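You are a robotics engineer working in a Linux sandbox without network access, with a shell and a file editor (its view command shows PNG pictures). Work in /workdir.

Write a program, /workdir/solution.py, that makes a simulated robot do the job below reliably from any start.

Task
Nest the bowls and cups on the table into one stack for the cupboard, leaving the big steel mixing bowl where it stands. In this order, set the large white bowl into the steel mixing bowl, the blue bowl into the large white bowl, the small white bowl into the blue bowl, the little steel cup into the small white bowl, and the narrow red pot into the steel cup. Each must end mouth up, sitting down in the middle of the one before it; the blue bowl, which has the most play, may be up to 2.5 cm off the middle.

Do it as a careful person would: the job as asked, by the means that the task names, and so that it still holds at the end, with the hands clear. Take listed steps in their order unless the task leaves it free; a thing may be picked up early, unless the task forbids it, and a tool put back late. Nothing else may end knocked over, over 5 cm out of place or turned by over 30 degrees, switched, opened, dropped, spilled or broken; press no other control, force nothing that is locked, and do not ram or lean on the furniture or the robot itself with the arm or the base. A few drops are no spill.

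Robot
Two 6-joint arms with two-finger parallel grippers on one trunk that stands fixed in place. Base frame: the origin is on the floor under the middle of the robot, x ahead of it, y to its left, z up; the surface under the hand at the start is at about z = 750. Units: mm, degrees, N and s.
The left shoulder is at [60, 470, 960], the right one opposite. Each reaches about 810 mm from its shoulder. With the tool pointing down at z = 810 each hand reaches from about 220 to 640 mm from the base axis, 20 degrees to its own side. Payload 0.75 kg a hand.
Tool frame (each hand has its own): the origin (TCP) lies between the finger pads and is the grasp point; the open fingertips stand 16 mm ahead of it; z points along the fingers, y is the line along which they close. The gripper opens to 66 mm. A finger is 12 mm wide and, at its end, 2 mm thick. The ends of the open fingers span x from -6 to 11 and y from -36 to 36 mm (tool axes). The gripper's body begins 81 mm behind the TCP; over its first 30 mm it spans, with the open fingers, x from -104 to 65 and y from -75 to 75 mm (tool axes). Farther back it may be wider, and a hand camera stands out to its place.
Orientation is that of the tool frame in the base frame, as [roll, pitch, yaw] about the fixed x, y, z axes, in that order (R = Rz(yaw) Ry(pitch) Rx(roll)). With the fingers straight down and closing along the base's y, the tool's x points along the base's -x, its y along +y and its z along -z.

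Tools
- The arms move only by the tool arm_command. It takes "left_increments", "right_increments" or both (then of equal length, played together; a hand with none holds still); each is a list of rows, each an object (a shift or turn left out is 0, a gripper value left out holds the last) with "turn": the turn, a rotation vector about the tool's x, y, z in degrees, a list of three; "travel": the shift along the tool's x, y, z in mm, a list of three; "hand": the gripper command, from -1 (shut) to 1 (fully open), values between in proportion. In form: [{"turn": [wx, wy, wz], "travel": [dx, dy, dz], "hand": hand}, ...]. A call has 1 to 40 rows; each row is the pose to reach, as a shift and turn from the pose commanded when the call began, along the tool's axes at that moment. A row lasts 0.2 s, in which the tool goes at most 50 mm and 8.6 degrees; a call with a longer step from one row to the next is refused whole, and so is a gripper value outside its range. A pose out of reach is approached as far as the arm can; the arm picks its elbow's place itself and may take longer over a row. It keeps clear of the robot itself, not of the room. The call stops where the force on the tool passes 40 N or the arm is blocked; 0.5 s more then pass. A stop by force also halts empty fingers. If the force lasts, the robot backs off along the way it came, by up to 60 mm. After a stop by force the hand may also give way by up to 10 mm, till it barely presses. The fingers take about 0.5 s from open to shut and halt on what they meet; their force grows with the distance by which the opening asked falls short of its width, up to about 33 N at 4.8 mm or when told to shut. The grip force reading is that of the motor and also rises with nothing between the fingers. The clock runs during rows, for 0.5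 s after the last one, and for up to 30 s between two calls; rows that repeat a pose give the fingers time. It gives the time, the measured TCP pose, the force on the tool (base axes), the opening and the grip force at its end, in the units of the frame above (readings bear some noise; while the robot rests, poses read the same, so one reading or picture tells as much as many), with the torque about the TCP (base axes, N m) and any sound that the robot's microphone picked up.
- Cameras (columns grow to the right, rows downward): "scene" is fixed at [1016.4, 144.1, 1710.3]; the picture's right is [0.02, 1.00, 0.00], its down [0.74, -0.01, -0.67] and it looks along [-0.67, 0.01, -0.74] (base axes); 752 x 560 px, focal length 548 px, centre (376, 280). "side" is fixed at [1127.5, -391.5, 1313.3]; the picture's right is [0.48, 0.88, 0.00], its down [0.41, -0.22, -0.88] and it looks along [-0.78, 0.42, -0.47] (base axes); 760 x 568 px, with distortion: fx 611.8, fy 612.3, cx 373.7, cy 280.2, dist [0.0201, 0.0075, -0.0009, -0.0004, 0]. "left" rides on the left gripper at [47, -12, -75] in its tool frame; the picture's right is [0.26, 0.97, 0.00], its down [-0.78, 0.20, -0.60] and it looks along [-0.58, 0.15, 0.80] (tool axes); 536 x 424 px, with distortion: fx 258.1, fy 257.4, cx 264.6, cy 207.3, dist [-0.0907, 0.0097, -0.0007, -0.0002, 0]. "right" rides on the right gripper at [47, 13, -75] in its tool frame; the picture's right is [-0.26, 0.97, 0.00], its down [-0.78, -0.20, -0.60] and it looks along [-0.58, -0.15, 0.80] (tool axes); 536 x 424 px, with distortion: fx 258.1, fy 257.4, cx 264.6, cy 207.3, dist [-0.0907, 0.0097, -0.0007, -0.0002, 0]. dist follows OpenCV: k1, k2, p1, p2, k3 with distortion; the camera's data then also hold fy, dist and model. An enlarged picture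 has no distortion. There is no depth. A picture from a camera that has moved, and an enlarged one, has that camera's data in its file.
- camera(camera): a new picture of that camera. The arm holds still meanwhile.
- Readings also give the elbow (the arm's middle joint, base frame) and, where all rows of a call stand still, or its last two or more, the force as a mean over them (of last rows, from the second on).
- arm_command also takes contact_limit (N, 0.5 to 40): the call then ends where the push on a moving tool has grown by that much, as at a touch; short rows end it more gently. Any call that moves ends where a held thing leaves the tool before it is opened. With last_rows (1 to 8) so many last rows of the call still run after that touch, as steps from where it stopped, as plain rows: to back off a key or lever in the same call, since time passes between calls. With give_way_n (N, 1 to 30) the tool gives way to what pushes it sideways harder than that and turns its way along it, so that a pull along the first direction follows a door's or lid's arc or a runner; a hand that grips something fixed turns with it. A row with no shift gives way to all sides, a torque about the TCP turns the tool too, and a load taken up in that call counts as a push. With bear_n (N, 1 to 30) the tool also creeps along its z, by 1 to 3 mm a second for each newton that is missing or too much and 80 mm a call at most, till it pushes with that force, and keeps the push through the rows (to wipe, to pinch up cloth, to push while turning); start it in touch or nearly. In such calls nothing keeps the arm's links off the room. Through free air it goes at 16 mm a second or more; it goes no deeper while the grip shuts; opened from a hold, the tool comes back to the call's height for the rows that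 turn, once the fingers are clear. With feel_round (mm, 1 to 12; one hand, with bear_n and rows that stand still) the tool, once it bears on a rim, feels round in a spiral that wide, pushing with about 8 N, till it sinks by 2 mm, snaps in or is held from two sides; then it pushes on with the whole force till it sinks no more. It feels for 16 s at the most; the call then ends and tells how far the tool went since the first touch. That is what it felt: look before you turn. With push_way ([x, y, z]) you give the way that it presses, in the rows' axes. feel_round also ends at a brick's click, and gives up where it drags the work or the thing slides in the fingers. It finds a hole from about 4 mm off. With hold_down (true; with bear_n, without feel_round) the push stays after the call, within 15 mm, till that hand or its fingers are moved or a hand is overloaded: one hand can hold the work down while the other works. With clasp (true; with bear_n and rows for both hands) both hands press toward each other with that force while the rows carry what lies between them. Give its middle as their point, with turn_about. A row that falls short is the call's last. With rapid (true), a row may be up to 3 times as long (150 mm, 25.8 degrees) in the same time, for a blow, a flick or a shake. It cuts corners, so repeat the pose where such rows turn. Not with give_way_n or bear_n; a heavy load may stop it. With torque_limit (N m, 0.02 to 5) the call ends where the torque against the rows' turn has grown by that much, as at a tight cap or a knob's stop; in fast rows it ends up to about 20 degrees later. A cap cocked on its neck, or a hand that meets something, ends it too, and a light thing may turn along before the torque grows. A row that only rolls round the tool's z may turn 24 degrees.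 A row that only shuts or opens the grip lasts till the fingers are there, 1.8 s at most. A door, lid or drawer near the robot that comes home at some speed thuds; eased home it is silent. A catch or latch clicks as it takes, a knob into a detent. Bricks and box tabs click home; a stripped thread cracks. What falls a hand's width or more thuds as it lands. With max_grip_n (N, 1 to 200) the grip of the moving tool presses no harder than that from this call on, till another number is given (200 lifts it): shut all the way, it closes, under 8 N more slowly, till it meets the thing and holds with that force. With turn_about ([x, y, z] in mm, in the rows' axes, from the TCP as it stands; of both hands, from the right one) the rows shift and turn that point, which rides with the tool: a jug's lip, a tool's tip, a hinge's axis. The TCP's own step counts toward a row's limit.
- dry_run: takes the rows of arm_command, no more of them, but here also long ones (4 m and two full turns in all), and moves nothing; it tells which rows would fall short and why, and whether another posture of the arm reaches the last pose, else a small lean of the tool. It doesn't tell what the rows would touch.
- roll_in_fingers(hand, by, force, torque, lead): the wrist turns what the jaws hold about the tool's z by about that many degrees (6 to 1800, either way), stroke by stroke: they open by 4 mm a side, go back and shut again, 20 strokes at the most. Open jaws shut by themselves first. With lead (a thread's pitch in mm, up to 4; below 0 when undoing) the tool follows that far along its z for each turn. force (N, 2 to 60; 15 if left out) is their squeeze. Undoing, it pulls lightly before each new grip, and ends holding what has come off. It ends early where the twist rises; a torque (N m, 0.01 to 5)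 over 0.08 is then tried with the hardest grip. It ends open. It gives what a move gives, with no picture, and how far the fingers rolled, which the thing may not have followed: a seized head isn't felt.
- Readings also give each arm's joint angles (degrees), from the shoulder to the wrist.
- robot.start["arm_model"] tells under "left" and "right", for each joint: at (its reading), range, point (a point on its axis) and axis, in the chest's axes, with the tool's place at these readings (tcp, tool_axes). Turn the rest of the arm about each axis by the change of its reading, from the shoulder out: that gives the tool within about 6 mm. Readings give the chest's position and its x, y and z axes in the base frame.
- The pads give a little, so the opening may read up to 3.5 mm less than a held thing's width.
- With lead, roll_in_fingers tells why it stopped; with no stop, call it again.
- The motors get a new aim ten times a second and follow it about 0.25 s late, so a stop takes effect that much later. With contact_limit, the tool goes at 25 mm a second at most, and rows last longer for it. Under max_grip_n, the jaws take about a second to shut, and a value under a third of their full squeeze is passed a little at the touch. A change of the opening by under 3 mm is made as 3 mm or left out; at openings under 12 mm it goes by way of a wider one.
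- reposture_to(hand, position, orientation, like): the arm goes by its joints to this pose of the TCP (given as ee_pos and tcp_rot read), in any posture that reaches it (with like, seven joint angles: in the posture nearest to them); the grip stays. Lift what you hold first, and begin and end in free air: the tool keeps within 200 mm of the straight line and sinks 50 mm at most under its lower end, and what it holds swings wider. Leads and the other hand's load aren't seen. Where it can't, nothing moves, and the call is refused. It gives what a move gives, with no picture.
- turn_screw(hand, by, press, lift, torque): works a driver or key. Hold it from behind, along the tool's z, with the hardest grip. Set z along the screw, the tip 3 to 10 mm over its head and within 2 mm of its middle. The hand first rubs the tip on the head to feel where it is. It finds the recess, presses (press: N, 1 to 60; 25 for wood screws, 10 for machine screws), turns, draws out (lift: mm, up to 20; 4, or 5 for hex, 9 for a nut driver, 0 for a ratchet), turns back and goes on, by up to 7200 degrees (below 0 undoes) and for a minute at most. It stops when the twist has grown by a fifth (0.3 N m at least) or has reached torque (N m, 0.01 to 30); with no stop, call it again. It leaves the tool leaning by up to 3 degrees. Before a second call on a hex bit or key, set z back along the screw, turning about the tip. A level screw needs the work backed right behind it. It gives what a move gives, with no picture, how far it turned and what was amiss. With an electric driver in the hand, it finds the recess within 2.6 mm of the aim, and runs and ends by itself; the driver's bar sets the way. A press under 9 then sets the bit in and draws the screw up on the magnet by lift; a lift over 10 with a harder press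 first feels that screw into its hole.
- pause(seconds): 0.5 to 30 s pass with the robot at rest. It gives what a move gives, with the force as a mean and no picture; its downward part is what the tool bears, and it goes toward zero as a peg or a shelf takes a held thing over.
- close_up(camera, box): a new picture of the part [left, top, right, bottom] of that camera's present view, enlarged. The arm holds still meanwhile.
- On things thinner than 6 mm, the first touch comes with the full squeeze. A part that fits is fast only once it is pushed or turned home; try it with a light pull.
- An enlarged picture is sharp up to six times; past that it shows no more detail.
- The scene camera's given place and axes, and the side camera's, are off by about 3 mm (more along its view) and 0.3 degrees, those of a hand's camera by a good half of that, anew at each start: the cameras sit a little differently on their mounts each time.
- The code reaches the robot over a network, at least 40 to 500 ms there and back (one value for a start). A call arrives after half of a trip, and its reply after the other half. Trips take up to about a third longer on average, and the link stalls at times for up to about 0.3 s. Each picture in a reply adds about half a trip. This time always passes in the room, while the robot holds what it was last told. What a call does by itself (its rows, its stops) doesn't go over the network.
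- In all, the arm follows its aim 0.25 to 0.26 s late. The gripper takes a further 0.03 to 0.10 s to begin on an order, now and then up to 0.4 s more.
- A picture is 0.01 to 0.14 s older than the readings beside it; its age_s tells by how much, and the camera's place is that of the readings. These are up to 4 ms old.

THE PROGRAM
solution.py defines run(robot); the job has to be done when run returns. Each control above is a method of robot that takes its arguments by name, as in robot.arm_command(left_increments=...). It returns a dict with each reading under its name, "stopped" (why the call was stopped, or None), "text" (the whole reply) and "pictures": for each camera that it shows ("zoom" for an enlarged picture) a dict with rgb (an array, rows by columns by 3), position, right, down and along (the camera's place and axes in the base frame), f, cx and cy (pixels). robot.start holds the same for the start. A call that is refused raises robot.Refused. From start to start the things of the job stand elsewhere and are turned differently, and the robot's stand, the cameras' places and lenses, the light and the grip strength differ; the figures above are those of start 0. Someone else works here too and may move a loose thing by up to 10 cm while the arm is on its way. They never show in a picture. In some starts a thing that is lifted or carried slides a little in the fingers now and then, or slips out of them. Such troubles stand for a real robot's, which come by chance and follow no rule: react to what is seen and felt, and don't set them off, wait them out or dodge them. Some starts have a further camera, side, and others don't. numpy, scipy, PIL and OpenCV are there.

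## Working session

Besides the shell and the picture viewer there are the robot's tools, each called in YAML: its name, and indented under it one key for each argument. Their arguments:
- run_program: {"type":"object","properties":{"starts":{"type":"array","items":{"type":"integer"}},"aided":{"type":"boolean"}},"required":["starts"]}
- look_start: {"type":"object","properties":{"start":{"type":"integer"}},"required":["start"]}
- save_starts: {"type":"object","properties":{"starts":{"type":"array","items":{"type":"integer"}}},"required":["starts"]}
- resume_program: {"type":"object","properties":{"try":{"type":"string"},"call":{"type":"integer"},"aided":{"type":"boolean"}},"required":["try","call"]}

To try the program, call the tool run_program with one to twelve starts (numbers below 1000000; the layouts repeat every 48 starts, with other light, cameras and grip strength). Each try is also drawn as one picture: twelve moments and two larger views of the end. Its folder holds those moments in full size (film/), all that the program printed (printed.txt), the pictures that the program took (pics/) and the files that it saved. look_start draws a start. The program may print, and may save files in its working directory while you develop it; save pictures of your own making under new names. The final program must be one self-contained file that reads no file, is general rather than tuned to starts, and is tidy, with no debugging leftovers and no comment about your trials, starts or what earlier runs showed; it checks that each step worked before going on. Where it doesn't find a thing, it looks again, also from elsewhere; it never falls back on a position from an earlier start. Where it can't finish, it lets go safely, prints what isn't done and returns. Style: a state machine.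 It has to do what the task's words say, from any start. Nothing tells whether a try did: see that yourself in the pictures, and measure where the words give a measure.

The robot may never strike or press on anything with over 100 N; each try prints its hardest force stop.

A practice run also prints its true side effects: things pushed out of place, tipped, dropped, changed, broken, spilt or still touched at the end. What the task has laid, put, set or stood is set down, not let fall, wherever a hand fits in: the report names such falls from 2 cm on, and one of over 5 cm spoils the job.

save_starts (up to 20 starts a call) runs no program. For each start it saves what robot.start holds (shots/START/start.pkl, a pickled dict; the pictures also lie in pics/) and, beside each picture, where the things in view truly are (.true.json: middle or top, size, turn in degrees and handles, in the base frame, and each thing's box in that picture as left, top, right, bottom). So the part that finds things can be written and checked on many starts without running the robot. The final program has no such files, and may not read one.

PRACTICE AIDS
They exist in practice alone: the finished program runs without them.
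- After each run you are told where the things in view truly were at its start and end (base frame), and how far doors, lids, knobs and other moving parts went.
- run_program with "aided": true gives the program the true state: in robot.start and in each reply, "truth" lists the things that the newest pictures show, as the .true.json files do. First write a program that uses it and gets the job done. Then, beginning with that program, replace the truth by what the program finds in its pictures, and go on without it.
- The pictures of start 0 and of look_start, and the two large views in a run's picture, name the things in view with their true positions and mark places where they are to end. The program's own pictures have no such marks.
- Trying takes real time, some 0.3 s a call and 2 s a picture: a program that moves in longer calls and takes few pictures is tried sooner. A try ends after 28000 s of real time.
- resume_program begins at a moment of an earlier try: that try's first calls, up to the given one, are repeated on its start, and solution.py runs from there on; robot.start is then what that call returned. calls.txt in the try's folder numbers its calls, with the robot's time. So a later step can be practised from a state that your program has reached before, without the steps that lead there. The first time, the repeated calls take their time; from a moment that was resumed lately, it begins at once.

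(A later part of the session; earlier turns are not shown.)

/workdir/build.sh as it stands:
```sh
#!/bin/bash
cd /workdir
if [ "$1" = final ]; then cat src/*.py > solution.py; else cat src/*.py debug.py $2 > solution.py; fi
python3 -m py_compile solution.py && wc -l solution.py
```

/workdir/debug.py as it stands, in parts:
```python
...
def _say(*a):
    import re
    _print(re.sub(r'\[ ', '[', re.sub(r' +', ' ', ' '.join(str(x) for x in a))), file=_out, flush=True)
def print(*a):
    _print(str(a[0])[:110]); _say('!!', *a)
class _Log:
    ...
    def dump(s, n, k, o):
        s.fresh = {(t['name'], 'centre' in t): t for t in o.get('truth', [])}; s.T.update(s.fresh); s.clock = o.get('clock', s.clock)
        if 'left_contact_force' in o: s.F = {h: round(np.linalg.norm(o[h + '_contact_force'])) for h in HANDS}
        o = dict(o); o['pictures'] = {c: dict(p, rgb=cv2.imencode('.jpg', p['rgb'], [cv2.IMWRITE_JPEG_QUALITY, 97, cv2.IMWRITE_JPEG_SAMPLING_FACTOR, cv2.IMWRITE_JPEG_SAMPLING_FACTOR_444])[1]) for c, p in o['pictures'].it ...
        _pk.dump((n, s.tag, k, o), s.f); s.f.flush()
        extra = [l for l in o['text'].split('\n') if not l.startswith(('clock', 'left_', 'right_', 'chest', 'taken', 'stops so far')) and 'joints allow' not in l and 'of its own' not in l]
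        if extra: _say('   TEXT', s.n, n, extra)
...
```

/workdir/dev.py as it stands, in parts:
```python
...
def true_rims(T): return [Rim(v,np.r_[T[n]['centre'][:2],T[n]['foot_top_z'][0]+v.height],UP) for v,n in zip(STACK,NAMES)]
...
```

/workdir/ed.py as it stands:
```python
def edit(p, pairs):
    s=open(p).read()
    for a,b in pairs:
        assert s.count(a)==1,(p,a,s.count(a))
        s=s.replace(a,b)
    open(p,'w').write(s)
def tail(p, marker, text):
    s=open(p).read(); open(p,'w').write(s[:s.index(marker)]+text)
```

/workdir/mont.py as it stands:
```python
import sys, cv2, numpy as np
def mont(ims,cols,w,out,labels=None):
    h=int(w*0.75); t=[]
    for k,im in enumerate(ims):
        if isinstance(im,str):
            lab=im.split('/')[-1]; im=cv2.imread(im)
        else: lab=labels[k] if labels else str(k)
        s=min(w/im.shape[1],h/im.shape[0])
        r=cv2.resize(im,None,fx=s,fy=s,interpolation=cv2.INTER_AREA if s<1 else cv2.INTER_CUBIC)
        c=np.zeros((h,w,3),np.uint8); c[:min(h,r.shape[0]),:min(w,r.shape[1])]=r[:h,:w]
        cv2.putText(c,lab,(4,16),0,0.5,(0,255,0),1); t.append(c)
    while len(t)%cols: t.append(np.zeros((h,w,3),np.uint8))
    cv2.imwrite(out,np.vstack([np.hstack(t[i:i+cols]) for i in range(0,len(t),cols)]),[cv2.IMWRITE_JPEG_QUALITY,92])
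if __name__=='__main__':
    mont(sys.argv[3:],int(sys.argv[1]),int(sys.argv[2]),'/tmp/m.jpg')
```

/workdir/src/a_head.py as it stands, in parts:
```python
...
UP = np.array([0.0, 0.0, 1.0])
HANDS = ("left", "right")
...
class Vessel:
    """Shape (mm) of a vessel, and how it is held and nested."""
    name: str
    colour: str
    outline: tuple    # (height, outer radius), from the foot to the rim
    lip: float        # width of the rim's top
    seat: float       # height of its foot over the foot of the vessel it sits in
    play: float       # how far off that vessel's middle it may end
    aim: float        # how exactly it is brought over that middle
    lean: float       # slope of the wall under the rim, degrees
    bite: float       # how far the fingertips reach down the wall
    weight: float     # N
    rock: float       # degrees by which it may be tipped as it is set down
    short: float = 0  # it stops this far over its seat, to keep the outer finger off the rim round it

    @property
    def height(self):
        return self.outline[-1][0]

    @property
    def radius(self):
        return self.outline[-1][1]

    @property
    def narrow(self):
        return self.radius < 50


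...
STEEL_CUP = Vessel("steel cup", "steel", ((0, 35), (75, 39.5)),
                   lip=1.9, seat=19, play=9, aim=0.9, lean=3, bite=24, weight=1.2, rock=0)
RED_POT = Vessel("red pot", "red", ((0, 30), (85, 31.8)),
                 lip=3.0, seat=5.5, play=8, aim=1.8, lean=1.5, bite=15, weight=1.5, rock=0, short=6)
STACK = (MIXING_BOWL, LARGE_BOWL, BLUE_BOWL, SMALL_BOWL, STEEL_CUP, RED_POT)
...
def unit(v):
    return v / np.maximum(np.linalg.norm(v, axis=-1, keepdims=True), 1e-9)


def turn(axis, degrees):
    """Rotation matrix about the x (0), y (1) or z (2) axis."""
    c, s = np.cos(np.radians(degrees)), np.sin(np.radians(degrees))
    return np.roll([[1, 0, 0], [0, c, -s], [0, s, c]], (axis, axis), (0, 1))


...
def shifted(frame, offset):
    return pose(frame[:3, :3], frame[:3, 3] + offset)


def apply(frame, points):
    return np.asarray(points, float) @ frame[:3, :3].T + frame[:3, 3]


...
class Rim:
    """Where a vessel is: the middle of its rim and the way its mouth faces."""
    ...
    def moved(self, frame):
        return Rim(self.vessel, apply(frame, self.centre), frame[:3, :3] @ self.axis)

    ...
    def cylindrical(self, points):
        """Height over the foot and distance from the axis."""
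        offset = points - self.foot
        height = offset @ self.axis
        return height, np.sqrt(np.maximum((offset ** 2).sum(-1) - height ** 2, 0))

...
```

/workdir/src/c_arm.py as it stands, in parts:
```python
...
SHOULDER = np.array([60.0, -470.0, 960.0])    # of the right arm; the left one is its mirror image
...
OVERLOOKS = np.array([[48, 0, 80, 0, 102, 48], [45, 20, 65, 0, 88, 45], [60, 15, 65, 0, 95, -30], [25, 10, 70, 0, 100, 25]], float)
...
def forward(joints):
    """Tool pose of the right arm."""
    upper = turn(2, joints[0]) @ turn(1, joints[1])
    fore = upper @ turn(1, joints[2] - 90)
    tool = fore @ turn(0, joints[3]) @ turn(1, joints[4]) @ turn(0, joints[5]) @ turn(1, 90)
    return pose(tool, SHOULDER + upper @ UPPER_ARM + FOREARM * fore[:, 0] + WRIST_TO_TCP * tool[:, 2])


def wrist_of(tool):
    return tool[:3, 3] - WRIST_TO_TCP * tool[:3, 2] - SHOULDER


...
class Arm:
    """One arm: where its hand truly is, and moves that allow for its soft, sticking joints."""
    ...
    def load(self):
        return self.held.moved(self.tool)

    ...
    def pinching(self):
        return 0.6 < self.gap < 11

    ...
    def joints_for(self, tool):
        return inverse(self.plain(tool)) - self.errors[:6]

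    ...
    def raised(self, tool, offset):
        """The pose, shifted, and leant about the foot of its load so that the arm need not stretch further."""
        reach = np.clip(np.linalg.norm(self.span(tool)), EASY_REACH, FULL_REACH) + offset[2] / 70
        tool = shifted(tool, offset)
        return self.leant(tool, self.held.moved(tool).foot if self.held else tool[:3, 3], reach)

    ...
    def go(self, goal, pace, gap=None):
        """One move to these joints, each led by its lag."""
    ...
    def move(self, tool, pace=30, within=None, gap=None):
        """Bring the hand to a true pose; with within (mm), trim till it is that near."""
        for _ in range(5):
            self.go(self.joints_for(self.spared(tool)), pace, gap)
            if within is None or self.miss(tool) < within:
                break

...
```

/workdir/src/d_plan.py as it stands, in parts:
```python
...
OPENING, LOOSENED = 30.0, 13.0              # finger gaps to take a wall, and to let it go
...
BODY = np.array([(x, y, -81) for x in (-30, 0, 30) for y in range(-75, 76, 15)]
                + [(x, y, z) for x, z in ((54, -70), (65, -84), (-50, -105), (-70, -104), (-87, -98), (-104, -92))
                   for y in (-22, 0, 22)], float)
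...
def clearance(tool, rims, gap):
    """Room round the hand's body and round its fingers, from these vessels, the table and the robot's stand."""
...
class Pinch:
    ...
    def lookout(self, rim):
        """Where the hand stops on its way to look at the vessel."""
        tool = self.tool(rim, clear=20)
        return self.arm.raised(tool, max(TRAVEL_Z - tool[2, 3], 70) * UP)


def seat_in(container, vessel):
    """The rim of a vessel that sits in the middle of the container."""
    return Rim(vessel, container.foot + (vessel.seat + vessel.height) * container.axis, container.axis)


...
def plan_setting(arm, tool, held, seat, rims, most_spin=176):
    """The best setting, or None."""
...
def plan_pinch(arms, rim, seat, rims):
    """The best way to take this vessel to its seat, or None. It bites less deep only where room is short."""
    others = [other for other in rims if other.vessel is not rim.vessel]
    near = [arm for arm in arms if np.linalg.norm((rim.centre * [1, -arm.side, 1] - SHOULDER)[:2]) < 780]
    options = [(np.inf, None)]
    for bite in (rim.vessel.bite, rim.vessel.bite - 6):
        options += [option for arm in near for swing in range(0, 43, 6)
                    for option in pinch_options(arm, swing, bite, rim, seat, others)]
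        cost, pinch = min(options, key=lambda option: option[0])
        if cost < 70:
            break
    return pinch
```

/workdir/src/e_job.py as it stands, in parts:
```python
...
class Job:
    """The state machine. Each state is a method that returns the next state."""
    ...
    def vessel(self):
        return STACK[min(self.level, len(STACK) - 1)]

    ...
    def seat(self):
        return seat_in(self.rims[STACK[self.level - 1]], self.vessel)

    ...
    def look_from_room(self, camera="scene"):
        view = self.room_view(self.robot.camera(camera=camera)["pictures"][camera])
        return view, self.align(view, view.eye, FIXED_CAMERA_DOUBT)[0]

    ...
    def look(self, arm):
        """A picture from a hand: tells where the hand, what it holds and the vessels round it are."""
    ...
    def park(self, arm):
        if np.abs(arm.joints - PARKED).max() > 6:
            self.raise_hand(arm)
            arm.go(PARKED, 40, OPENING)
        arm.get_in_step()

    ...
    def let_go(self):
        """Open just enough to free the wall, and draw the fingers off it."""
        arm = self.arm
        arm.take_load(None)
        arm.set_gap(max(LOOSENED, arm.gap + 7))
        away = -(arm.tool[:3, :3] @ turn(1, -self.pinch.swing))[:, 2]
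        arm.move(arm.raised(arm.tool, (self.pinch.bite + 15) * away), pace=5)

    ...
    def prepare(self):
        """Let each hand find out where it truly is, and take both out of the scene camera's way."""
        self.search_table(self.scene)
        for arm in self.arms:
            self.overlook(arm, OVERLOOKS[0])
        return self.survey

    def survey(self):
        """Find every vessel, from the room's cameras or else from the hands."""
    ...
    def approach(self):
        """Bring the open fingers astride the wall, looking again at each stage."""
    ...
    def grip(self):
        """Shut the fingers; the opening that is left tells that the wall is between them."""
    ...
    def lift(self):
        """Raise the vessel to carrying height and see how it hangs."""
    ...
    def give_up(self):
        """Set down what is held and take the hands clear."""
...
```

View /tmp/m.jpg

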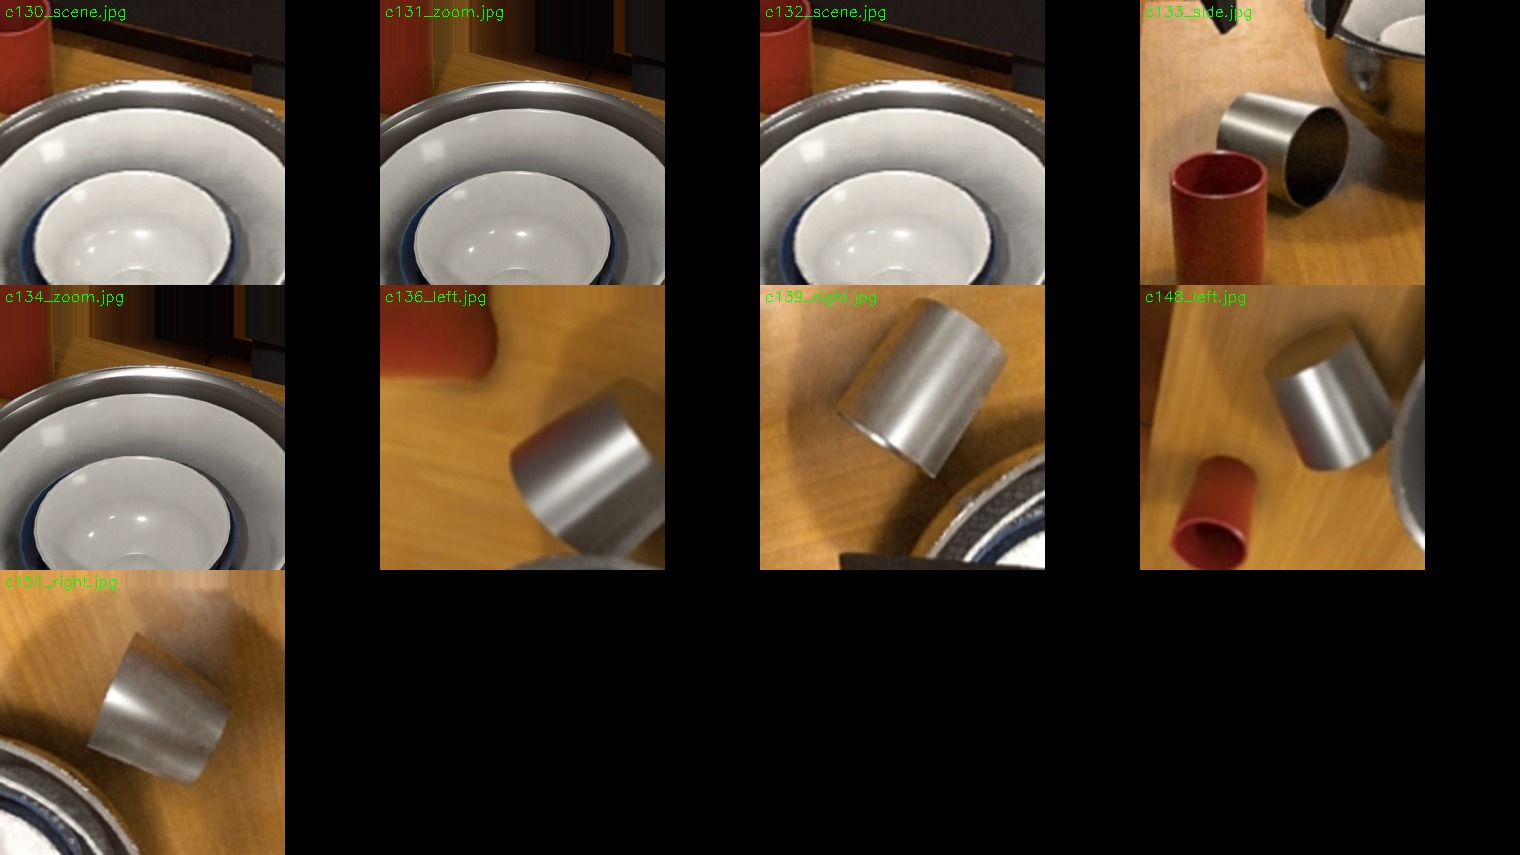

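```bash
cd /workdir && cp -r src src_v4 && python3 - <<'EOF'
from ed import *
edit('src/a_head.py', [
("""    @property
    def foot(self):
""", """    @property
    def fallen(self):
        return self.tilt > 45

    @property
    def foot(self):
"""),
])
edit('src/d_plan.py', [
("""    for bite in (rim.vessel.bite, rim.vessel.bite - 6):
        options += [option for arm in near for swing in range(0, 43, 6)
""", """    bites, swings = (rim.vessel.bite, rim.vessel.bite - 6), range(0, 43, 6)
    if rim.fallen or seat.fallen:
        bites, swings = [15], (-54, -42, -30, 42, 48, 54, 60)
    for bite in bites:
        options += [option for arm in near for swing in swings
"""),
])
EOF
cat > t_right.py <<'EOF'
from dev import *
import time,re
class R: pass
rng=np.random.default_rng(int(sys.argv[1])); ok=0;N=0
for it in range(int(sys.argv[2])):
    i=rng.integers(48); s,T=load(i); r=R(); r.start=s; arms=[Arm(r,h) for h in HANDS]; rims=true_rims(T); homes=list(rims); k=rng.choice([4,5]); v=STACK[k]
    for j in range(1,k): rims[j]=seat_in(rims[j-1],STACK[j])
    while True:
        h=rng.uniform(-180,180); ax=turn(2,h)[:,0]; mid=np.r_[homes[k].centre[:2]+rng.normal(size=2)*60,750+v.radius]
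        if mid[0]>215 and all(o.cylindrical(mid)[1]>o.vessel.radius*0.9+45 for o in rims if o.vessel is not v): break
    rims[k]=Rim(v,mid+ax*v.height/2,ax); t=time.time(); res=''
    for j in range(k,0,-1):
        place=Rim(v,homes[j].foot+v.height*UP,UP)
        p=plan_pinch(arms,rims[k],place,rims)
        if p:
            tool=p.tool(rims[k]); S=plan_setting(p.arm,tool,rims[k].moved(np.linalg.inv(tool)),place,[o for o in rims if o.vessel is not v])
            res=f'place{j} {p.arm.hand[0]} sw{p.swing} {p.arm.joints_for(tool).astype(int)} -> {S and p.arm.joints_for(S.tool).astype(int)}'; break
    ok+=bool(res);N+=1
    print(re.sub(' +',' ',f'v{k} {mid[:2].astype(int)} h{h:.0f} {res} {time.time()-t:.0f}s'))
print(ok,N)
EOF
(python3 t_right.py 1 16 > /tmp/a.txt & python3 t_right.py 2 16 > /tmp/b.txt; wait; cat /tmp/a.txt /tmp/b.txt)
```

```text
v5 [ 278 -292] h162 5s
v4 [251 11] h18 place3 l sw60 [ 48 38 100 51 48 -153] -> [ 55 44 91 0 104 3] 2s
v5 [ 286 -184] h-61 place5 r sw42 [ 22 38 107 44 80 -103] -> [ 68 37 88 -23 90 -26] 1s
v4 [270 -37] h-132 place4 r sw60 [ 45 35 122 110 62 -76] -> [ 49 37 107 116 36 39] 1s
v4 [222 -4] h90 place4 l sw60 [ 48 48 90 70 82 -56] -> [54 57 62 69 63 72] 1s
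v5 [ 292 -322] h-80 place5 r sw42 [ -4 31 125 39 75 -113] -> [ 40 25 111 -3 85 -1] 1s
v4 [238 177] h44 place4 l sw-30 [ 20 33 127 80 71 -35] -> [ 55 21 116 47 34 -101] 1s
v5 [ 239 -316] h-158 2s
v5 [ 272 -215] h-86 place5 r sw42 [ 13 29 132 61 65 -111] -> [ 60 34 93 -22 88 -24] 1s
v5 [ 251 -237] h66 place5 r sw42 [ 63 47 86 -26 99 -153] -> [54 36 90 14 93 20] 1s
v5 [ 383 -316] h-111 place5 r sw42 [ -7 30 127 63 66 -108] -> [ 55 31 99 -20 86 -21] 1s
v5 [ 248 -246] h-177 3s
v5 [ 247 -210] h-79 place5 r sw42 [ 16 29 131 57 67 -111] -> [ 63 30 100 -15 87 -15] 1s
v5 [311 -82] h167 place5 r sw60 [ 74 45 81 -33 66 103] -> [ 41 55 64 33 111 35] 1s
v5 [ 283 -277] h-28 place5 r sw42 [ 20 43 95 16 97 -118] -> [ 48 25 110 4 85 6] 1s
v5 [ 326 -304] h58 place5 r sw42 [ 48 47 86 -32 96 -157] -> [ 46 26 109 -6 85 -4] 1s
13 16
v4 [300 -70] h-73 place4 r sw48 [ 34 53 79 57 98 -61] -> [ 71 40 90 -73 32 -72] 1s
v5 [ 218 -246] h82 place5 r sw42 [ 59 46 89 -9 92 157] -> [ 48 25 110 4 85 6] 1s
v4 [350 23] h-24 place4 r sw60 [ 43 48 77 44 55 -141] -> [ 71 56 66 -60 80 -54] 1s
v5 [ 292 -202] h168 5s
v4 [296 70] h-55 5s
v5 [ 322 -232] h-65 place5 r sw42 [ 13 39 105 40 83 -105] -> [ 35 24 113 0 84 1] 1s
v5 [ 304 -200] h138 place5 r sw60 [ 66 33 104 -33 57 132] -> [ 50 42 91 10 105 10] 2s
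v5 [ 277 -157] h-34 place5 r sw42 [ 32 48 84 31 97 -104] -> [ 63 32 97 -18 88 -18] 2s
v5 [ 273 -105] h-22 place5 r sw42 [ 34 43 92 40 77 -142] -> [ 63 32 97 -10 90 -9] 2s
v5 [ 260 -225] h-1 place5 r sw42 [ 35 46 86 10 99 -131] -> [ 52 28 105 -12 86 -11] 1s
v5 [ 220 -221] h-102 place5 r sw60 [ 16 36 130 57 78 -88] -> [ 39 47 80 -1 111 0] 1s
v5 [ 317 -247] h-16 place5 r sw42 [ 25 49 81 14 101 -128] -> [ 45 27 108 -12 85 -10] 1s
v4 [223 -1] h-33 place4 r sw42 [ 50 55 65 44 97 -85] -> [ 75 59 47 -18 110 -22] 1s
v4 [ 338 -178] h-4 place4 r sw42 [ 26 51 74 24 96 -152] -> [62 41 84 -3 95 0] 1s
v5 [ 272 -166] h68 place5 l sw42 [ 59 55 67 61 48 -86] -> [ 72 51 61 -7 25 -167] 1s
v4 [304 98] h154 3s
13 16
```

```bash
cd /workdir && python3 - <<'EOF'
from ed import *
edit('src/c_arm.py', [("return 0.6 < self.gap < 11", "return 0.6 < self.gap < 15")])
EOF
cat > exp8.py <<'EOF'

def lay(job, vessel, rng):
    """dev harness: lay a narrow vessel on its side"""
    level, job.level = job.level, STACK.index(vessel)
    rim = job.rims[vessel]
    for _ in range(8):
        h = rng.uniform(-180, 180); ax = unit(turn(2, h)[:, 0] + np.tan(np.radians(vessel.lean)) * UP)
        mid = np.r_[rim.centre[:2] + rng.uniform(-1, 1, 2) * 25 + [25, 0], 750 + vessel.radius - 1]
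        seat = Rim(vessel, mid + ax * vessel.height / 2, ax)
        job.pinch = plan_pinch(job.arms, rim, seat, job.known)
        if job.pinch: break
    _say('LAY', vessel.name, mid, h, job.pinch.swing); _print('LAY', vessel.name, mid.round(), round(h), job.pinch.swing)
    arm = job.arm = job.pinch.arm
    job.approach(); job.grip(); job.lift()
    tool = plan_setting(arm, arm.tool, arm.held, seat, job.known).tool
    arm.move(arm.raised(tool, 170 * UP), 25); job.look(arm)
    arm.move(shifted(tool, 20 * UP), 15); job.look(arm)
    arm.move(shifted(tool, -1 * UP), 4); job.look(arm)
    job.let_go(); job.park(arm); job.level = level
    return seat

def run(robot):
    job = Job(_Log(robot)); job.prepare(); job.survey()
    rng = np.random.default_rng(int(abs(robot.start['left_ee_pos'][0]) * 10))
    lying = []
    for vessel in (STEEL_CUP, RED_POT):
        try: lying.append(lay(job, vessel, rng))
        except (Trouble, AttributeError) as e: print(e); job.level = STACK.index(vessel); job.give_up(); job.level = 1
    _pk.dump([(STACK.index(r.vessel), r.centre, r.axis) for r in lying], open('lying.pkl', 'wb'))
    job.robot.tag = 'over'
    for c in job.fixed_cameras: job.look_from_room(c)
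    for arm in job.arms:
        for joints in OVERLOOKS:
            arm.go(joints, 40, gap=66); job.look(arm)
        job.park(arm)
    for rim in lying:
        for tag, r in (('mouth', rim), ('foot', Rim(rim.vessel, np.r_[rim.foot[:2], rim.centre[2]], rim.axis * [-1, -1, 1]))):
            pinch = plan_pinch(job.arms, r, job.homes[rim.vessel], job.known)
            if pinch:
                job.robot.tag = f'{tag}{STACK.index(rim.vessel)}'
                try: pinch.arm.move(pinch.lookout(r), 40, gap=OPENING); job.look(pinch.arm)
                except Trouble as e: print(e)
                job.park(pinch.arm)
EOF
./build.sh dev exp8.py
```

```text
1512 solution.py
```

run_program:
  starts: [12,25,28,22]
  aided: true

```text
start 12: the program crashed; ended at 89 s after 41 calls; force stops 0; side effects: spoon pot is still touched; picture: runs/027_start12/film.png
truly, at the start (base frame, mm): serving bowl middle [570.0, 260.0, 808.0], turned -90.0 degrees; mixing bowl top [530.0, 0.0, 754.0], turned -90.0 degrees; fruit bowl middle [550.0, -250.0, 786.0], turned -90.0 degrees; serving bowl top [570.0, 260.0, 761.0], turned -90.0 degrees; cereal bowl middle [350.0, 210.0, 785.0], turned -90.0 degrees; fruit bowl top [550.0, -250.0, 761.0], turned -90.0 degrees; dosing cup middle [305.0, -179.0, 788.0], turned -128.0 degrees; bowl top [350.0, 210.0, 761.0], turned -90.0 degrees; spoon pot middle [316.0, -306.0, 793.0], turned -29.0 degrees; grinder cup top [305.0, -179.0, 754.0], turned -128.0 degrees; steel mixing bowl middle [530.0, 0.0, 812.0], turned -90.0 degrees
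truly, at the end (base frame, mm): serving bowl middle [570.0, 260.0, 808.0], turned -90.0 degrees; mixing bowl top [530.0, 0.0, 754.0], turned -90.0 degrees; fruit bowl middle [550.0, -250.0, 786.0], turned -90.0 degrees; serving bowl top [570.0, 260.0, 761.0], turned -90.0 degrees; cereal bowl middle [350.0, 210.0, 785.0], turned -90.0 degrees; fruit bowl top [550.0, -250.0, 761.0], turned -90.0 degrees; dosing cup middle [304.0, -179.0, 788.0], turned -128.0 degrees; bowl top [350.0, 210.0, 761.0], turned -90.0 degrees; spoon pot middle [317.0, -310.0, 943.0], turned -36.0 degrees; grinder cup top [304.0, -179.0, 754.0], turned -128.0 degrees; steel mixing bowl middle [530.0, 0.0, 812.0], turned -90.0 degrees
LAY steel cup [ 351. -182.  788.] 174 42
the left arm cannot go there
LAY red pot [ 347. -310.  781.] 144 42
the right arm cannot go there
Traceback (most recent call last):
  File "solution.py", line 1496, in run
    try: lying.append(lay(job, vessel, rng))
                      ~~~^^^^^^^^^^^^^^^^^^
  File "solution.py", line 1485, in lay
    arm.move(arm.raised(tool, 170 * UP), 25); job.look(arm)
    ~~~~~~~~^^^^^^^^^^^^^^^^^^^^^^^^^^^^^^^^
  File "solution.py", line 744, in move
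    self.go(self.joints_for(self.spared(tool)), pace, gap)
    ~~~~~~~^^^^^^^^^^^^^^^^^^^^^^^^^^^^^^^^^^^^^^^^^^^^^^^
  File "solution.py", line 1445, in go2
    go(s, goal, *a, **k)
    ~~^^^^^^^^^^^^^^^^^^
  File "solution.py", line 716, in go
    raise Trouble(f"the {self.hand} arm cannot go there")
<run_path>.Trouble: the right arm cannot go there

During handling of the above exception, another exception occurred:

Traceback (most recent call last):
  File "solution.py", line 1497, in run
    except (Trouble, AttributeError) as e: print(e); job.level = STACK.index(vessel); job.give_up(); job.level = 1
                                                                                      ~~~~~~~~~~~^^
  File "solution.py", line 1454, in g
    r = f(s)
  File "solution.py", line 1352, in give_up
    steps = ([] if self.arrived else [self.set_aside]) + [self.set_down] + steps
                   ^^^^^^^^^^^^
  File "solution.py", line 992, in arrived
    return self.seat.cylindrical(self.arm.load.foot)[1] < 30
           ^^^^^^^^^
  File "solution.py", line 987, in seat
    return seat_in(self.rims[STACK[self.level - 1]], self.vessel)
                   ~~~~~~~~~^^^^^^^^^^^^^^^^^^^^^^^
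KeyError: Vessel(name='steel cup', colour='steel', outline=((0, 35), (75, 39.5)), lip=1.9, seat=19, play=9, aim=0.9, lean=3, bite=24, weight=1.2, rock=0, short=0)

start 25: the program ran to its end; ended at 176 s after 78 calls; force stops 0; side effects: spoon pot tipped; picture: runs/027_start25/film.png
truly, at the start (base frame, mm): serving bowl middle [570.0, 260.0, 808.0], turned -90.0 degrees; mixing bowl top [530.0, 0.0, 754.0], turned -90.0 degrees; fruit bowl middle [550.0, -250.0, 786.0], turned -90.0 degrees; serving bowl top [570.0, 260.0, 761.0], turned -90.0 degrees; cereal bowl middle [304.0, 197.0, 785.0], turned -1.0 degrees; fruit bowl top [550.0, -250.0, 761.0], turned -90.0 degrees; dosing cup middle [314.0, 55.0, 788.0], turned 169.0 degrees; bowl top [304.0, 197.0, 761.0], turned -1.0 degrees; spoon pot middle [308.0, -320.0, 793.0], turned -32.0 degrees; grinder cup top [314.0, 55.0, 754.0], turned 169.0 degrees; steel mixing bowl middle [530.0, 0.0, 812.0], turned -90.0 degrees
truly, at the end (base frame, mm): serving bowl middle [570.0, 260.0, 808.0], turned -90.0 degrees; mixing bowl top [530.0, 0.0, 754.0], turned -90.0 degrees; fruit bowl middle [550.0, -250.0, 786.0], turned -90.0 degrees; serving bowl top [570.0, 260.0, 761.0], turned -90.0 degrees; cereal bowl middle [304.0, 197.0, 785.0], turned -1.0 degrees; fruit bowl top [550.0, -250.0, 761.0], turned -90.0 degrees; dosing cup middle [315.0, 60.0, 788.0], turned 173.0 degrees; bowl top [304.0, 197.0, 761.0], turned -1.0 degrees; spoon pot middle [348.0, -310.0, 780.0], turned -23.0 degrees; grinder cup top [315.0, 60.0, 754.0], turned 173.0 degrees
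LAY steel cup [322.  68. 788.] -148 42
the left arm cannot go there
LAY red pot [ 342. -301.  781.] -112 42

start 28: the program ran to its end; ended at 164 s after 61 calls; force stops 0; side effects: none; picture: runs/027_start28/film.png
truly, at the start (base frame, mm): serving bowl middle [570.0, 210.0, 808.0], turned -90.0 degrees; mixing bowl top [530.0, -50.0, 754.0], turned -90.0 degrees; fruit bowl middle [550.0, -300.0, 786.0], turned -90.0 degrees; serving bowl top [570.0, 210.0, 761.0], turned -90.0 degrees; cereal bowl middle [302.0, 101.0, 785.0], turned -8.0 degrees; fruit bowl top [550.0, -300.0, 761.0], turned -90.0 degrees; dosing cup middle [307.0, -27.0, 788.0], turned 173.0 degrees; bowl top [302.0, 101.0, 761.0], turned -8.0 degrees; spoon pot middle [288.0, -210.0, 793.0], turned 16.0 degrees; grinder cup top [307.0, -27.0, 754.0], turned 173.0 degrees; steel mixing bowl middle [530.0, -50.0, 812.0], turned -90.0 degrees
truly, at the end (base frame, mm): serving bowl middle [570.0, 210.0, 808.0], turned -90.0 degrees; mixing bowl top [530.0, -50.0, 754.0], turned -90.0 degrees; fruit bowl middle [550.0, -300.0, 786.0], turned -90.0 degrees; serving bowl top [570.0, 210.0, 761.0], turned -90.0 degrees; cereal bowl middle [302.0, 101.0, 785.0], turned -8.0 degrees; fruit bowl top [550.0, -300.0, 761.0], turned -90.0 degrees; dosing cup middle [307.0, -27.0, 788.0], turned 173.0 degrees; bowl top [302.0, 101.0, 761.0], turned -8.0 degrees; spoon pot middle [286.0, -233.0, 793.0], turned 45.0 degrees; grinder cup top [307.0, -27.0, 754.0], turned 173.0 degrees
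LAY steel cup [340. -24. 788.] -48 60
out of the right arm's reach
LAY red pot [ 311. -197.  781.] 54 48

start 22: the program ran to its end; ended at 132 s after 71 calls; force stops 0; side effects: none; picture: runs/027_start22/film.png
truly, at the start (base frame, mm): serving bowl middle [520.0, 260.0, 808.0], turned -90.0 degrees; mixing bowl top [480.0, 0.0, 754.0], turned -90.0 degrees; fruit bowl middle [500.0, -250.0, 786.0], turned -90.0 degrees; serving bowl top [520.0, 260.0, 761.0], turned -90.0 degrees; cereal bowl middle [300.0, 210.0, 785.0], turned -90.0 degrees; fruit bowl top [500.0, -250.0, 761.0], turned -90.0 degrees; dosing cup middle [253.0, 1.0, 788.0], turned -7.0 degrees; bowl top [300.0, 210.0, 761.0], turned -90.0 degrees; spoon pot middle [259.0, -214.0, 793.0], turned 18.0 degrees; grinder cup top [253.0, 1.0, 754.0], turned -7.0 degrees; steel mixing bowl middle [480.0, 0.0, 812.0], turned -90.0 degrees
truly, at the end (base frame, mm): serving bowl middle [520.0, 260.0, 808.0], turned -90.0 degrees; mixing bowl top [480.0, 0.0, 754.0], turned -90.0 degrees; fruit bowl middle [500.0, -250.0, 786.0], turned -90.0 degrees; serving bowl top [520.0, 260.0, 761.0], turned -90.0 degrees; cereal bowl middle [300.0, 210.0, 785.0], turned -90.0 degrees; fruit bowl top [500.0, -250.0, 761.0], turned -90.0 degrees; dosing cup middle [248.0, 40.0, 788.0], turned 10.0 degrees; bowl top [300.0, 210.0, 761.0], turned -90.0 degrees; spoon pot middle [259.0, -215.0, 793.0], turned 18.0 degrees; grinder cup top [248.0, 40.0, 754.0], turned 10.0 degrees
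LAY steel cup [270.  18. 788.] 61 -30
stopped in row 10 (left hand): the held thing left the tool; the commanded pose is now the measured one
LAY red pot [ 286. -209.  781.] 8 54
the fingers do not get astride the wall of the red pot
```

```bash
cd /workdir && awk '/^LAY/{p=1} p' runs/027_start28/dbg.txt | cut -c1-260 | head -62; echo; awk '/^LAY red/{p=1} p' runs/027_start22/dbg.txt | cut -c1-170 | head -16
```

```text
LAY steel cup [340.2 -24.2 788.5] -48.42705850596184 60
== approach steel cup call 9 t=21.2
 10 go r [321. -59. 944.] [73. 14. 116. -86. 43. -60.] miss [0.6 0.6 -0.7 0.1 0.1 -0.1] F 14
 11 look r corr [-0.7 4. 0.3 0. 0.4 0. ] 0:0.6/0.96 1:0.7/1.00 2:0.2/1.00 3:0.1/1.00 4:0.6/1.00 0.3s
 TEXT 12 arm_command ["right hand out of reach, approached as far as the arm can: row 5 (row 5: the arm would meet the robot's body; short by 15.0 mm and 0.0 degrees)"]
 12 go r [322. -59. 879.] [73. 23. 119. -100. 43. -42.] miss [1.5 0.7 29.7 0.1 0.4 -0.3] F 6
!! out of the right arm's reach
== give_up steel cup call 12 t=33.2
 13 go r [322. -63. 930.] [73. 15. 117. -87. 43. -59.] miss [-0.7 -3.9 -14.1 -1.7 0.4 0. ] F 9
 14 go r [288. -550. 1094.] [-18. -26. 110. -2. 90. -88.] miss [-0.6 3.1 6. -1.8 -0.8 0. ] F 10
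LAY red pot [311. -197.3 780.8] 54.35183936392028 48
== approach red pot call 15 t=43.3
 16 go r [257. -211. 945.] [67. 22. 95. -26. 104. -30.] miss [0.6 -0.1 0.6 0.4 0. 0.2] F 18
 17 look r corr [-0.4 1.2 -0.1 -0.1 0.1 0.2] 2:1.0/1.00 5:0.6/0.99 4:0.1/1.00 0.3s
 18 go r [257. -210. 862.] [67. 31. 99. -25. 93. -24.] miss [-0.2 1.2 0.1 0.4 -0.1 -0.1] F 6
 19 look r corr [-0.6 0.4 -1.6 -0.1 -0.3 0.2] 2:0.2/0.95 5:0.6/0.95 0.3s
 20 go r [257. -210. 833.] [67. 35. 99. -25. 90. -23.] miss [-0.4 1. 2.1 0.1 -0.5 -0.4] F 9
 21 look r corr [0.1 0.1 -0.4 -0.1 0. 0. ] 5:0.6/1.00 0.3s
== grip red pot call 21 t=54.6
 23 look r corr [0. 0. 0. 0. 0. 0.] 5:0.4/1.00 0.2s
 held [1.6 -26.8 -1.8] [43.2 0.6] gap 9.9 mid [286.8 -203.9 792.9] ax [-2.6 -1.5] err [0.8 3.1 -1.1] T.tilt 4
== lift red pot call 23 t=56.7
 24 go r [260. -209. 985.] [66. 19. 91. -26. 110. -33.] miss [1. 0.3 0.9 0.5 0.3 -0. ] F 12
 25 look r corr [2.4 -2.1 0.2 0.1 0.2 -0.2] 0:0.1/0.67 2:1.0/1.00 5:0.4/1.00 0.3s
 held [3. -28.2 2.3] [36. -1.9] gap 6.1 mid [291.5 -216.3 944.5] ax [-1.2 8.1] err [0.5 1.7 0.5] T.tilt 8
 26 go r [290. -233. 1044.] [63. 5. 95. -30. 102. -85.] miss [-0.7 0.3 0.2 0.5 -0.1 -0.3] F 18
 27 look r corr [0.2 -0.8 0.2 0.1 0. -0. ] 0:0.2/0.68 2:0.6/1.00 5:0.4/0.95 0.3s
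 held [3.1 -28.1 2.2] [35.8 -1.9] gap 5.9 mid [299. -223.2 995.8] ax [15. 10.4] err [1. 0.8 0.8] T.tilt 19
 28 go r [290. -232. 894.] [63. 16. 110. -30. 79. -71.] miss [-0.3 1.9 0.2 0.1 -0.1 -0.1] F 6
 29 look r corr [0. 0. 0. 0. 0. 0.] 5:0.4/0.96 0.2s
 held [3.2 -28.1 2. ] [35.8 -1.9] gap 5.9 mid [298.7 -220.9 845.9] ax [15. 10.9] err [1.7 1.1 0.9] T.tilt 19
 30 go r [292. -233. 873.] [63. 19. 111. -31. 76. -70.] miss [1.4 0.6 -0. -0. -0. -0.2] F 6
 31 look r corr [0. 0. 0. 0. 0. 0.] 5:0.4/0.97 0.1s
 held [3.2 -28.1 1.9] [35.8 -2. ] gap 5.9 mid [300.5 -222.2 825. ] ax [15. 11.] err [1.5 0.8 1. ] T.tilt 19
 33 go r [304. -231. 902.] [62. 17. 108. -31. 80. -73.] miss [0.8 0.3 0.9 -0. -0.2 0.2] F 10
 34 go r [304. -230. 945.] [62. 13. 105. -31. 86. -77.] miss [0.3 0.5 0.3 0.1 -0.1 -0. ] F 10
 35 go r [290. -554. 1086.] [-20. -25. 110. -0. 90. -90.] miss [0. 1. -0.8 0. 0.1 0.2] F 9
 38 go l [287. 210. 1118.] [48. -0. 80. 0. 102. 48.] miss [-0.6 -0. 1.9 -0.3 0.1 -0.2] F 18
 39 look l corr [-0.4 -1.3 -1. 0.1 -0. 0.1] 0:0.1/0.75 1:1.0/1.00 3:1.0/1.00 4:1.0/0.94 0.4s
 40 go l [395. 129. 1053.] [45. 20. 65. -0. 88. 45.] miss [-0.2 2.6 0.3 0.2 0. 0.1] F 7
 41 look l corr [1.4 1.3 2. -0.1 0.3 0.3] 0:0.7/0.86 1:0.7/1.00 2:0.1/1.00 3:0.3/1.00 0.2s
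 42 go l [278. 81. 1093.] [60. 15. 65. -0. 95. -30.] miss [-0.5 -0.3 1. -0.1 -0.2 0. ] F 15
 43 look l corr [-2. 0.5 -2.2 -0.2 -0.6 -0.2] 0:0.7/0.78 1:0.3/1.00 2:0.5/1.00 3:0.6/1.00 4:1.0/0.99 0.4s
 44 go l [423. 297. 1100.] [25. 10. 70. -0. 100. 25.] miss [-0.1 -0.7 -0.1 0. -0.1 0.2] F 22
 45 look l corr [2.1 2. -0.6 -0. 0.1 0.1] 0:0.2/0.94 1:0.7/0.91 0.2s
 46 go l [289. 555. 1086.] [-20. -25. 110. -0. 90. -89.] miss [2.7 -0.6 0.5 0.2 -0.2 0.2] F 14
 47 go r [292. -209. 1115.] [48. 0. 80. 0. 102. 48.] miss [0.6 0.6 0.3 -0. 0.1 -0.1] F 20
 48 look r corr [-2.1 0.8 -0.1 0.1 -0.1 -0. ] 0:0.3/0.45 2:1.0/1.00 3:0.4/1.00 4:1.0/1.00 0.4s
 49 go r [397. -128. 1053.] [45. 20. 65. 0. 88. 45.] miss [-0.5 -1. 0.5 0. 0.1 0. ] F 6
 50 look r corr [1.3 0.8 -0. -0.2 0. -0.1] 0:0.8/0.89 1:0.2/1.00 2:0.5/1.00 0.2s
 51 go r [284. -79. 1092.] [60. 15. 65. -0. 95. -30.] miss [0.9 0.2 1.6 0.2 -0.4 0.1] F 2
 52 look r corr [1. 1. 0.9 -0.1 0.5 -0. ] 0:0.6/0.99 1:0.3/1.00 3:1.0/1.00 4:1.0/1.00 0.3s
 53 go r [427. -297. 1102.] [25. 10. 70. 0. 100. 25.] miss [-0.4 -1.4 1. 0.1 0.1 -0. ] F 23
 54 look r corr [0.1 -0.2 -0.8 0.1 0.1 -0. ] 0:0.2/1.00 2:1.0/1.00 0.3s
 55 go r [291. -554. 1086.] [-20. -25. 110. -0. 90. -90.] miss [0.2 -0.3 -0.8 -0.1 -0.2 -0.1] F 15
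 56 go r [328. -122. 945.] [50. 42. 53. 5. 117. -9.] miss [0. -0.2 0.4 0.1 -0.2 0.2] F 3
 57 look r corr [-0.9 0.7 1.1 -0.2 -0.2 0.1] 0:0.1/0.82 2:0.2/1.00 0.2s
 58 go r [291. -551. 1089.] [-20. -25. 110. -0. 90. -90.] miss [1.4 1.2 1. 0. 0.1 0. ] F 14
 59 go r [255. -246. 945.] [13. -9. 147. 74. 63. -69.] miss [1.2 -0.2 0.1 -0.1 -0.3 -0. ] F 8
 60 look r corr [-3.1 0.6 -1.5 0.3 0.1 0.1] 0:0.5/0.38 1:0.6/0.93 3:0.9/1.00 4:1.0/0.91 0.5s
 61 go r [286. -552. 1084.] [-20. -25. 110. 0. 90. -90.] miss [-1.2 -0.9 -2.3 0.3 0.3 -0.1] F 14

LAY red pot [285.8 -208.7 780.8] 8.249477965749094 54
== approach red pot call 22 t=42.4
 23 go r [243. -196. 944.] [57. 34. 79. 1. 121. 5.] miss [-0.6 1.4 -0.7 0.9 0.6 0. ] F 19
 24 look r corr [-1.5 -3. 1.2 -0.3 -0.1 -0. ] 5:0.6/1.00 0.2s
 25 go r [242. -195. 860.] [57. 42. 82. 1. 110. 5.] miss [-2. 2.9 -0.4 0.5 0.1 -0.2] F 7
 26 look r corr [-0. 1.9 1.1 -0.7 -0.2 0. ] 5:0.5/0.89 0.2s
 27 go r [241. -195. 835.] [57. 45. 82. 1. 106. 4.] miss [-2.9 3.6 5.1 0.3 0.2 0.1] F 17
 28 go r [241. -195. 835.] [57. 45. 82. 1. 106. 4.] miss [-2.8 3.5 5.1 0.4 0.3 0.1] F 19
 29 go r [242. -195. 835.] [57. 45. 83. 1. 106. 4.] miss [-2.7 3.3 5.1 0.4 0.3 0.1] F 22
 30 go r [242. -195. 835.] [57. 45. 83. 1. 106. 4.] miss [-2.6 3.2 5.1 0.4 0.3 0. ] F 26
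 31 go r [242. -195. 835.] [57. 45. 83. 1. 106. 4.] miss [-2.6 3.2 5.1 0.4 0.2 0.1] F 27
 32 look r corr [0. 0.6 0.6 -0.2 0. -0. ] 5:0.6/0.92 0.2s
 33 go r [242. -195. 835.] [57. 45. 83. 1. 106. 4.] miss [-2.4 3.7 5.5 0.1 0.1 -0.3] F 34
 34 go r [242. -195. 835.] [57. 45. 83. 1. 106. 5.] miss [-2.5 3.7 5.4 0.3 -0. -0.5] F 37
 35 go r [242. -195. 835.] [57. 45. 83. 1. 106. 5.] miss [-2.5 3.7 5.4 0.3 -0. -0.5] F 30
 36 go r [242. -195. 835.] [57. 45. 83. 1. 106. 4.] miss [-2.5 3.7 5.4 0.4 0.1 -0.5] F 34
```

```bash
cd /workdir && python3 - <<'EOF'
from dev import *
T=forward(np.array([73,23,119,-100,43,-42.])); print(T, SHOULDER+wrist_of(T)); B=apply(T,BODY); print(B[np.argsort(B[:,2])[:3]], B[np.argsort(B[:,0])[:3]], clearance(T,[],30))
EOF
ls runs/027_start28/film; python3 mont.py 3 600 runs/027_start28/film/*02* runs/027_start28/film/*04* runs/027_start25/film/*06*
```

```text
[[  0.48   0.35   0.8  324.5 ]
 [  0.15  -0.93   0.32 -63.83]
 [  0.86  -0.04  -0.5  875.72]
 [  0.     0.     0.     1.  ]] [ 164.42 -128.46  976.3 ]
[[ 208.32 -129.42  831.42]
 [ 200.55 -108.85  832.27]
 [ 192.78  -88.29  833.12]] [[192.78 -88.29 833.12]
 [196.19 -87.73 850.81]
 [199.59 -87.18 868.51]] (np.float64(17.783252258645433), inf)
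00_0s.png
01_13s.png
02_21s.png
03_42s.png
04_55s.png
05_69s.png
06_83s.png
07_89s.png
08_107s.png
09_127s.png
10_146s.png
11_164s.png
```

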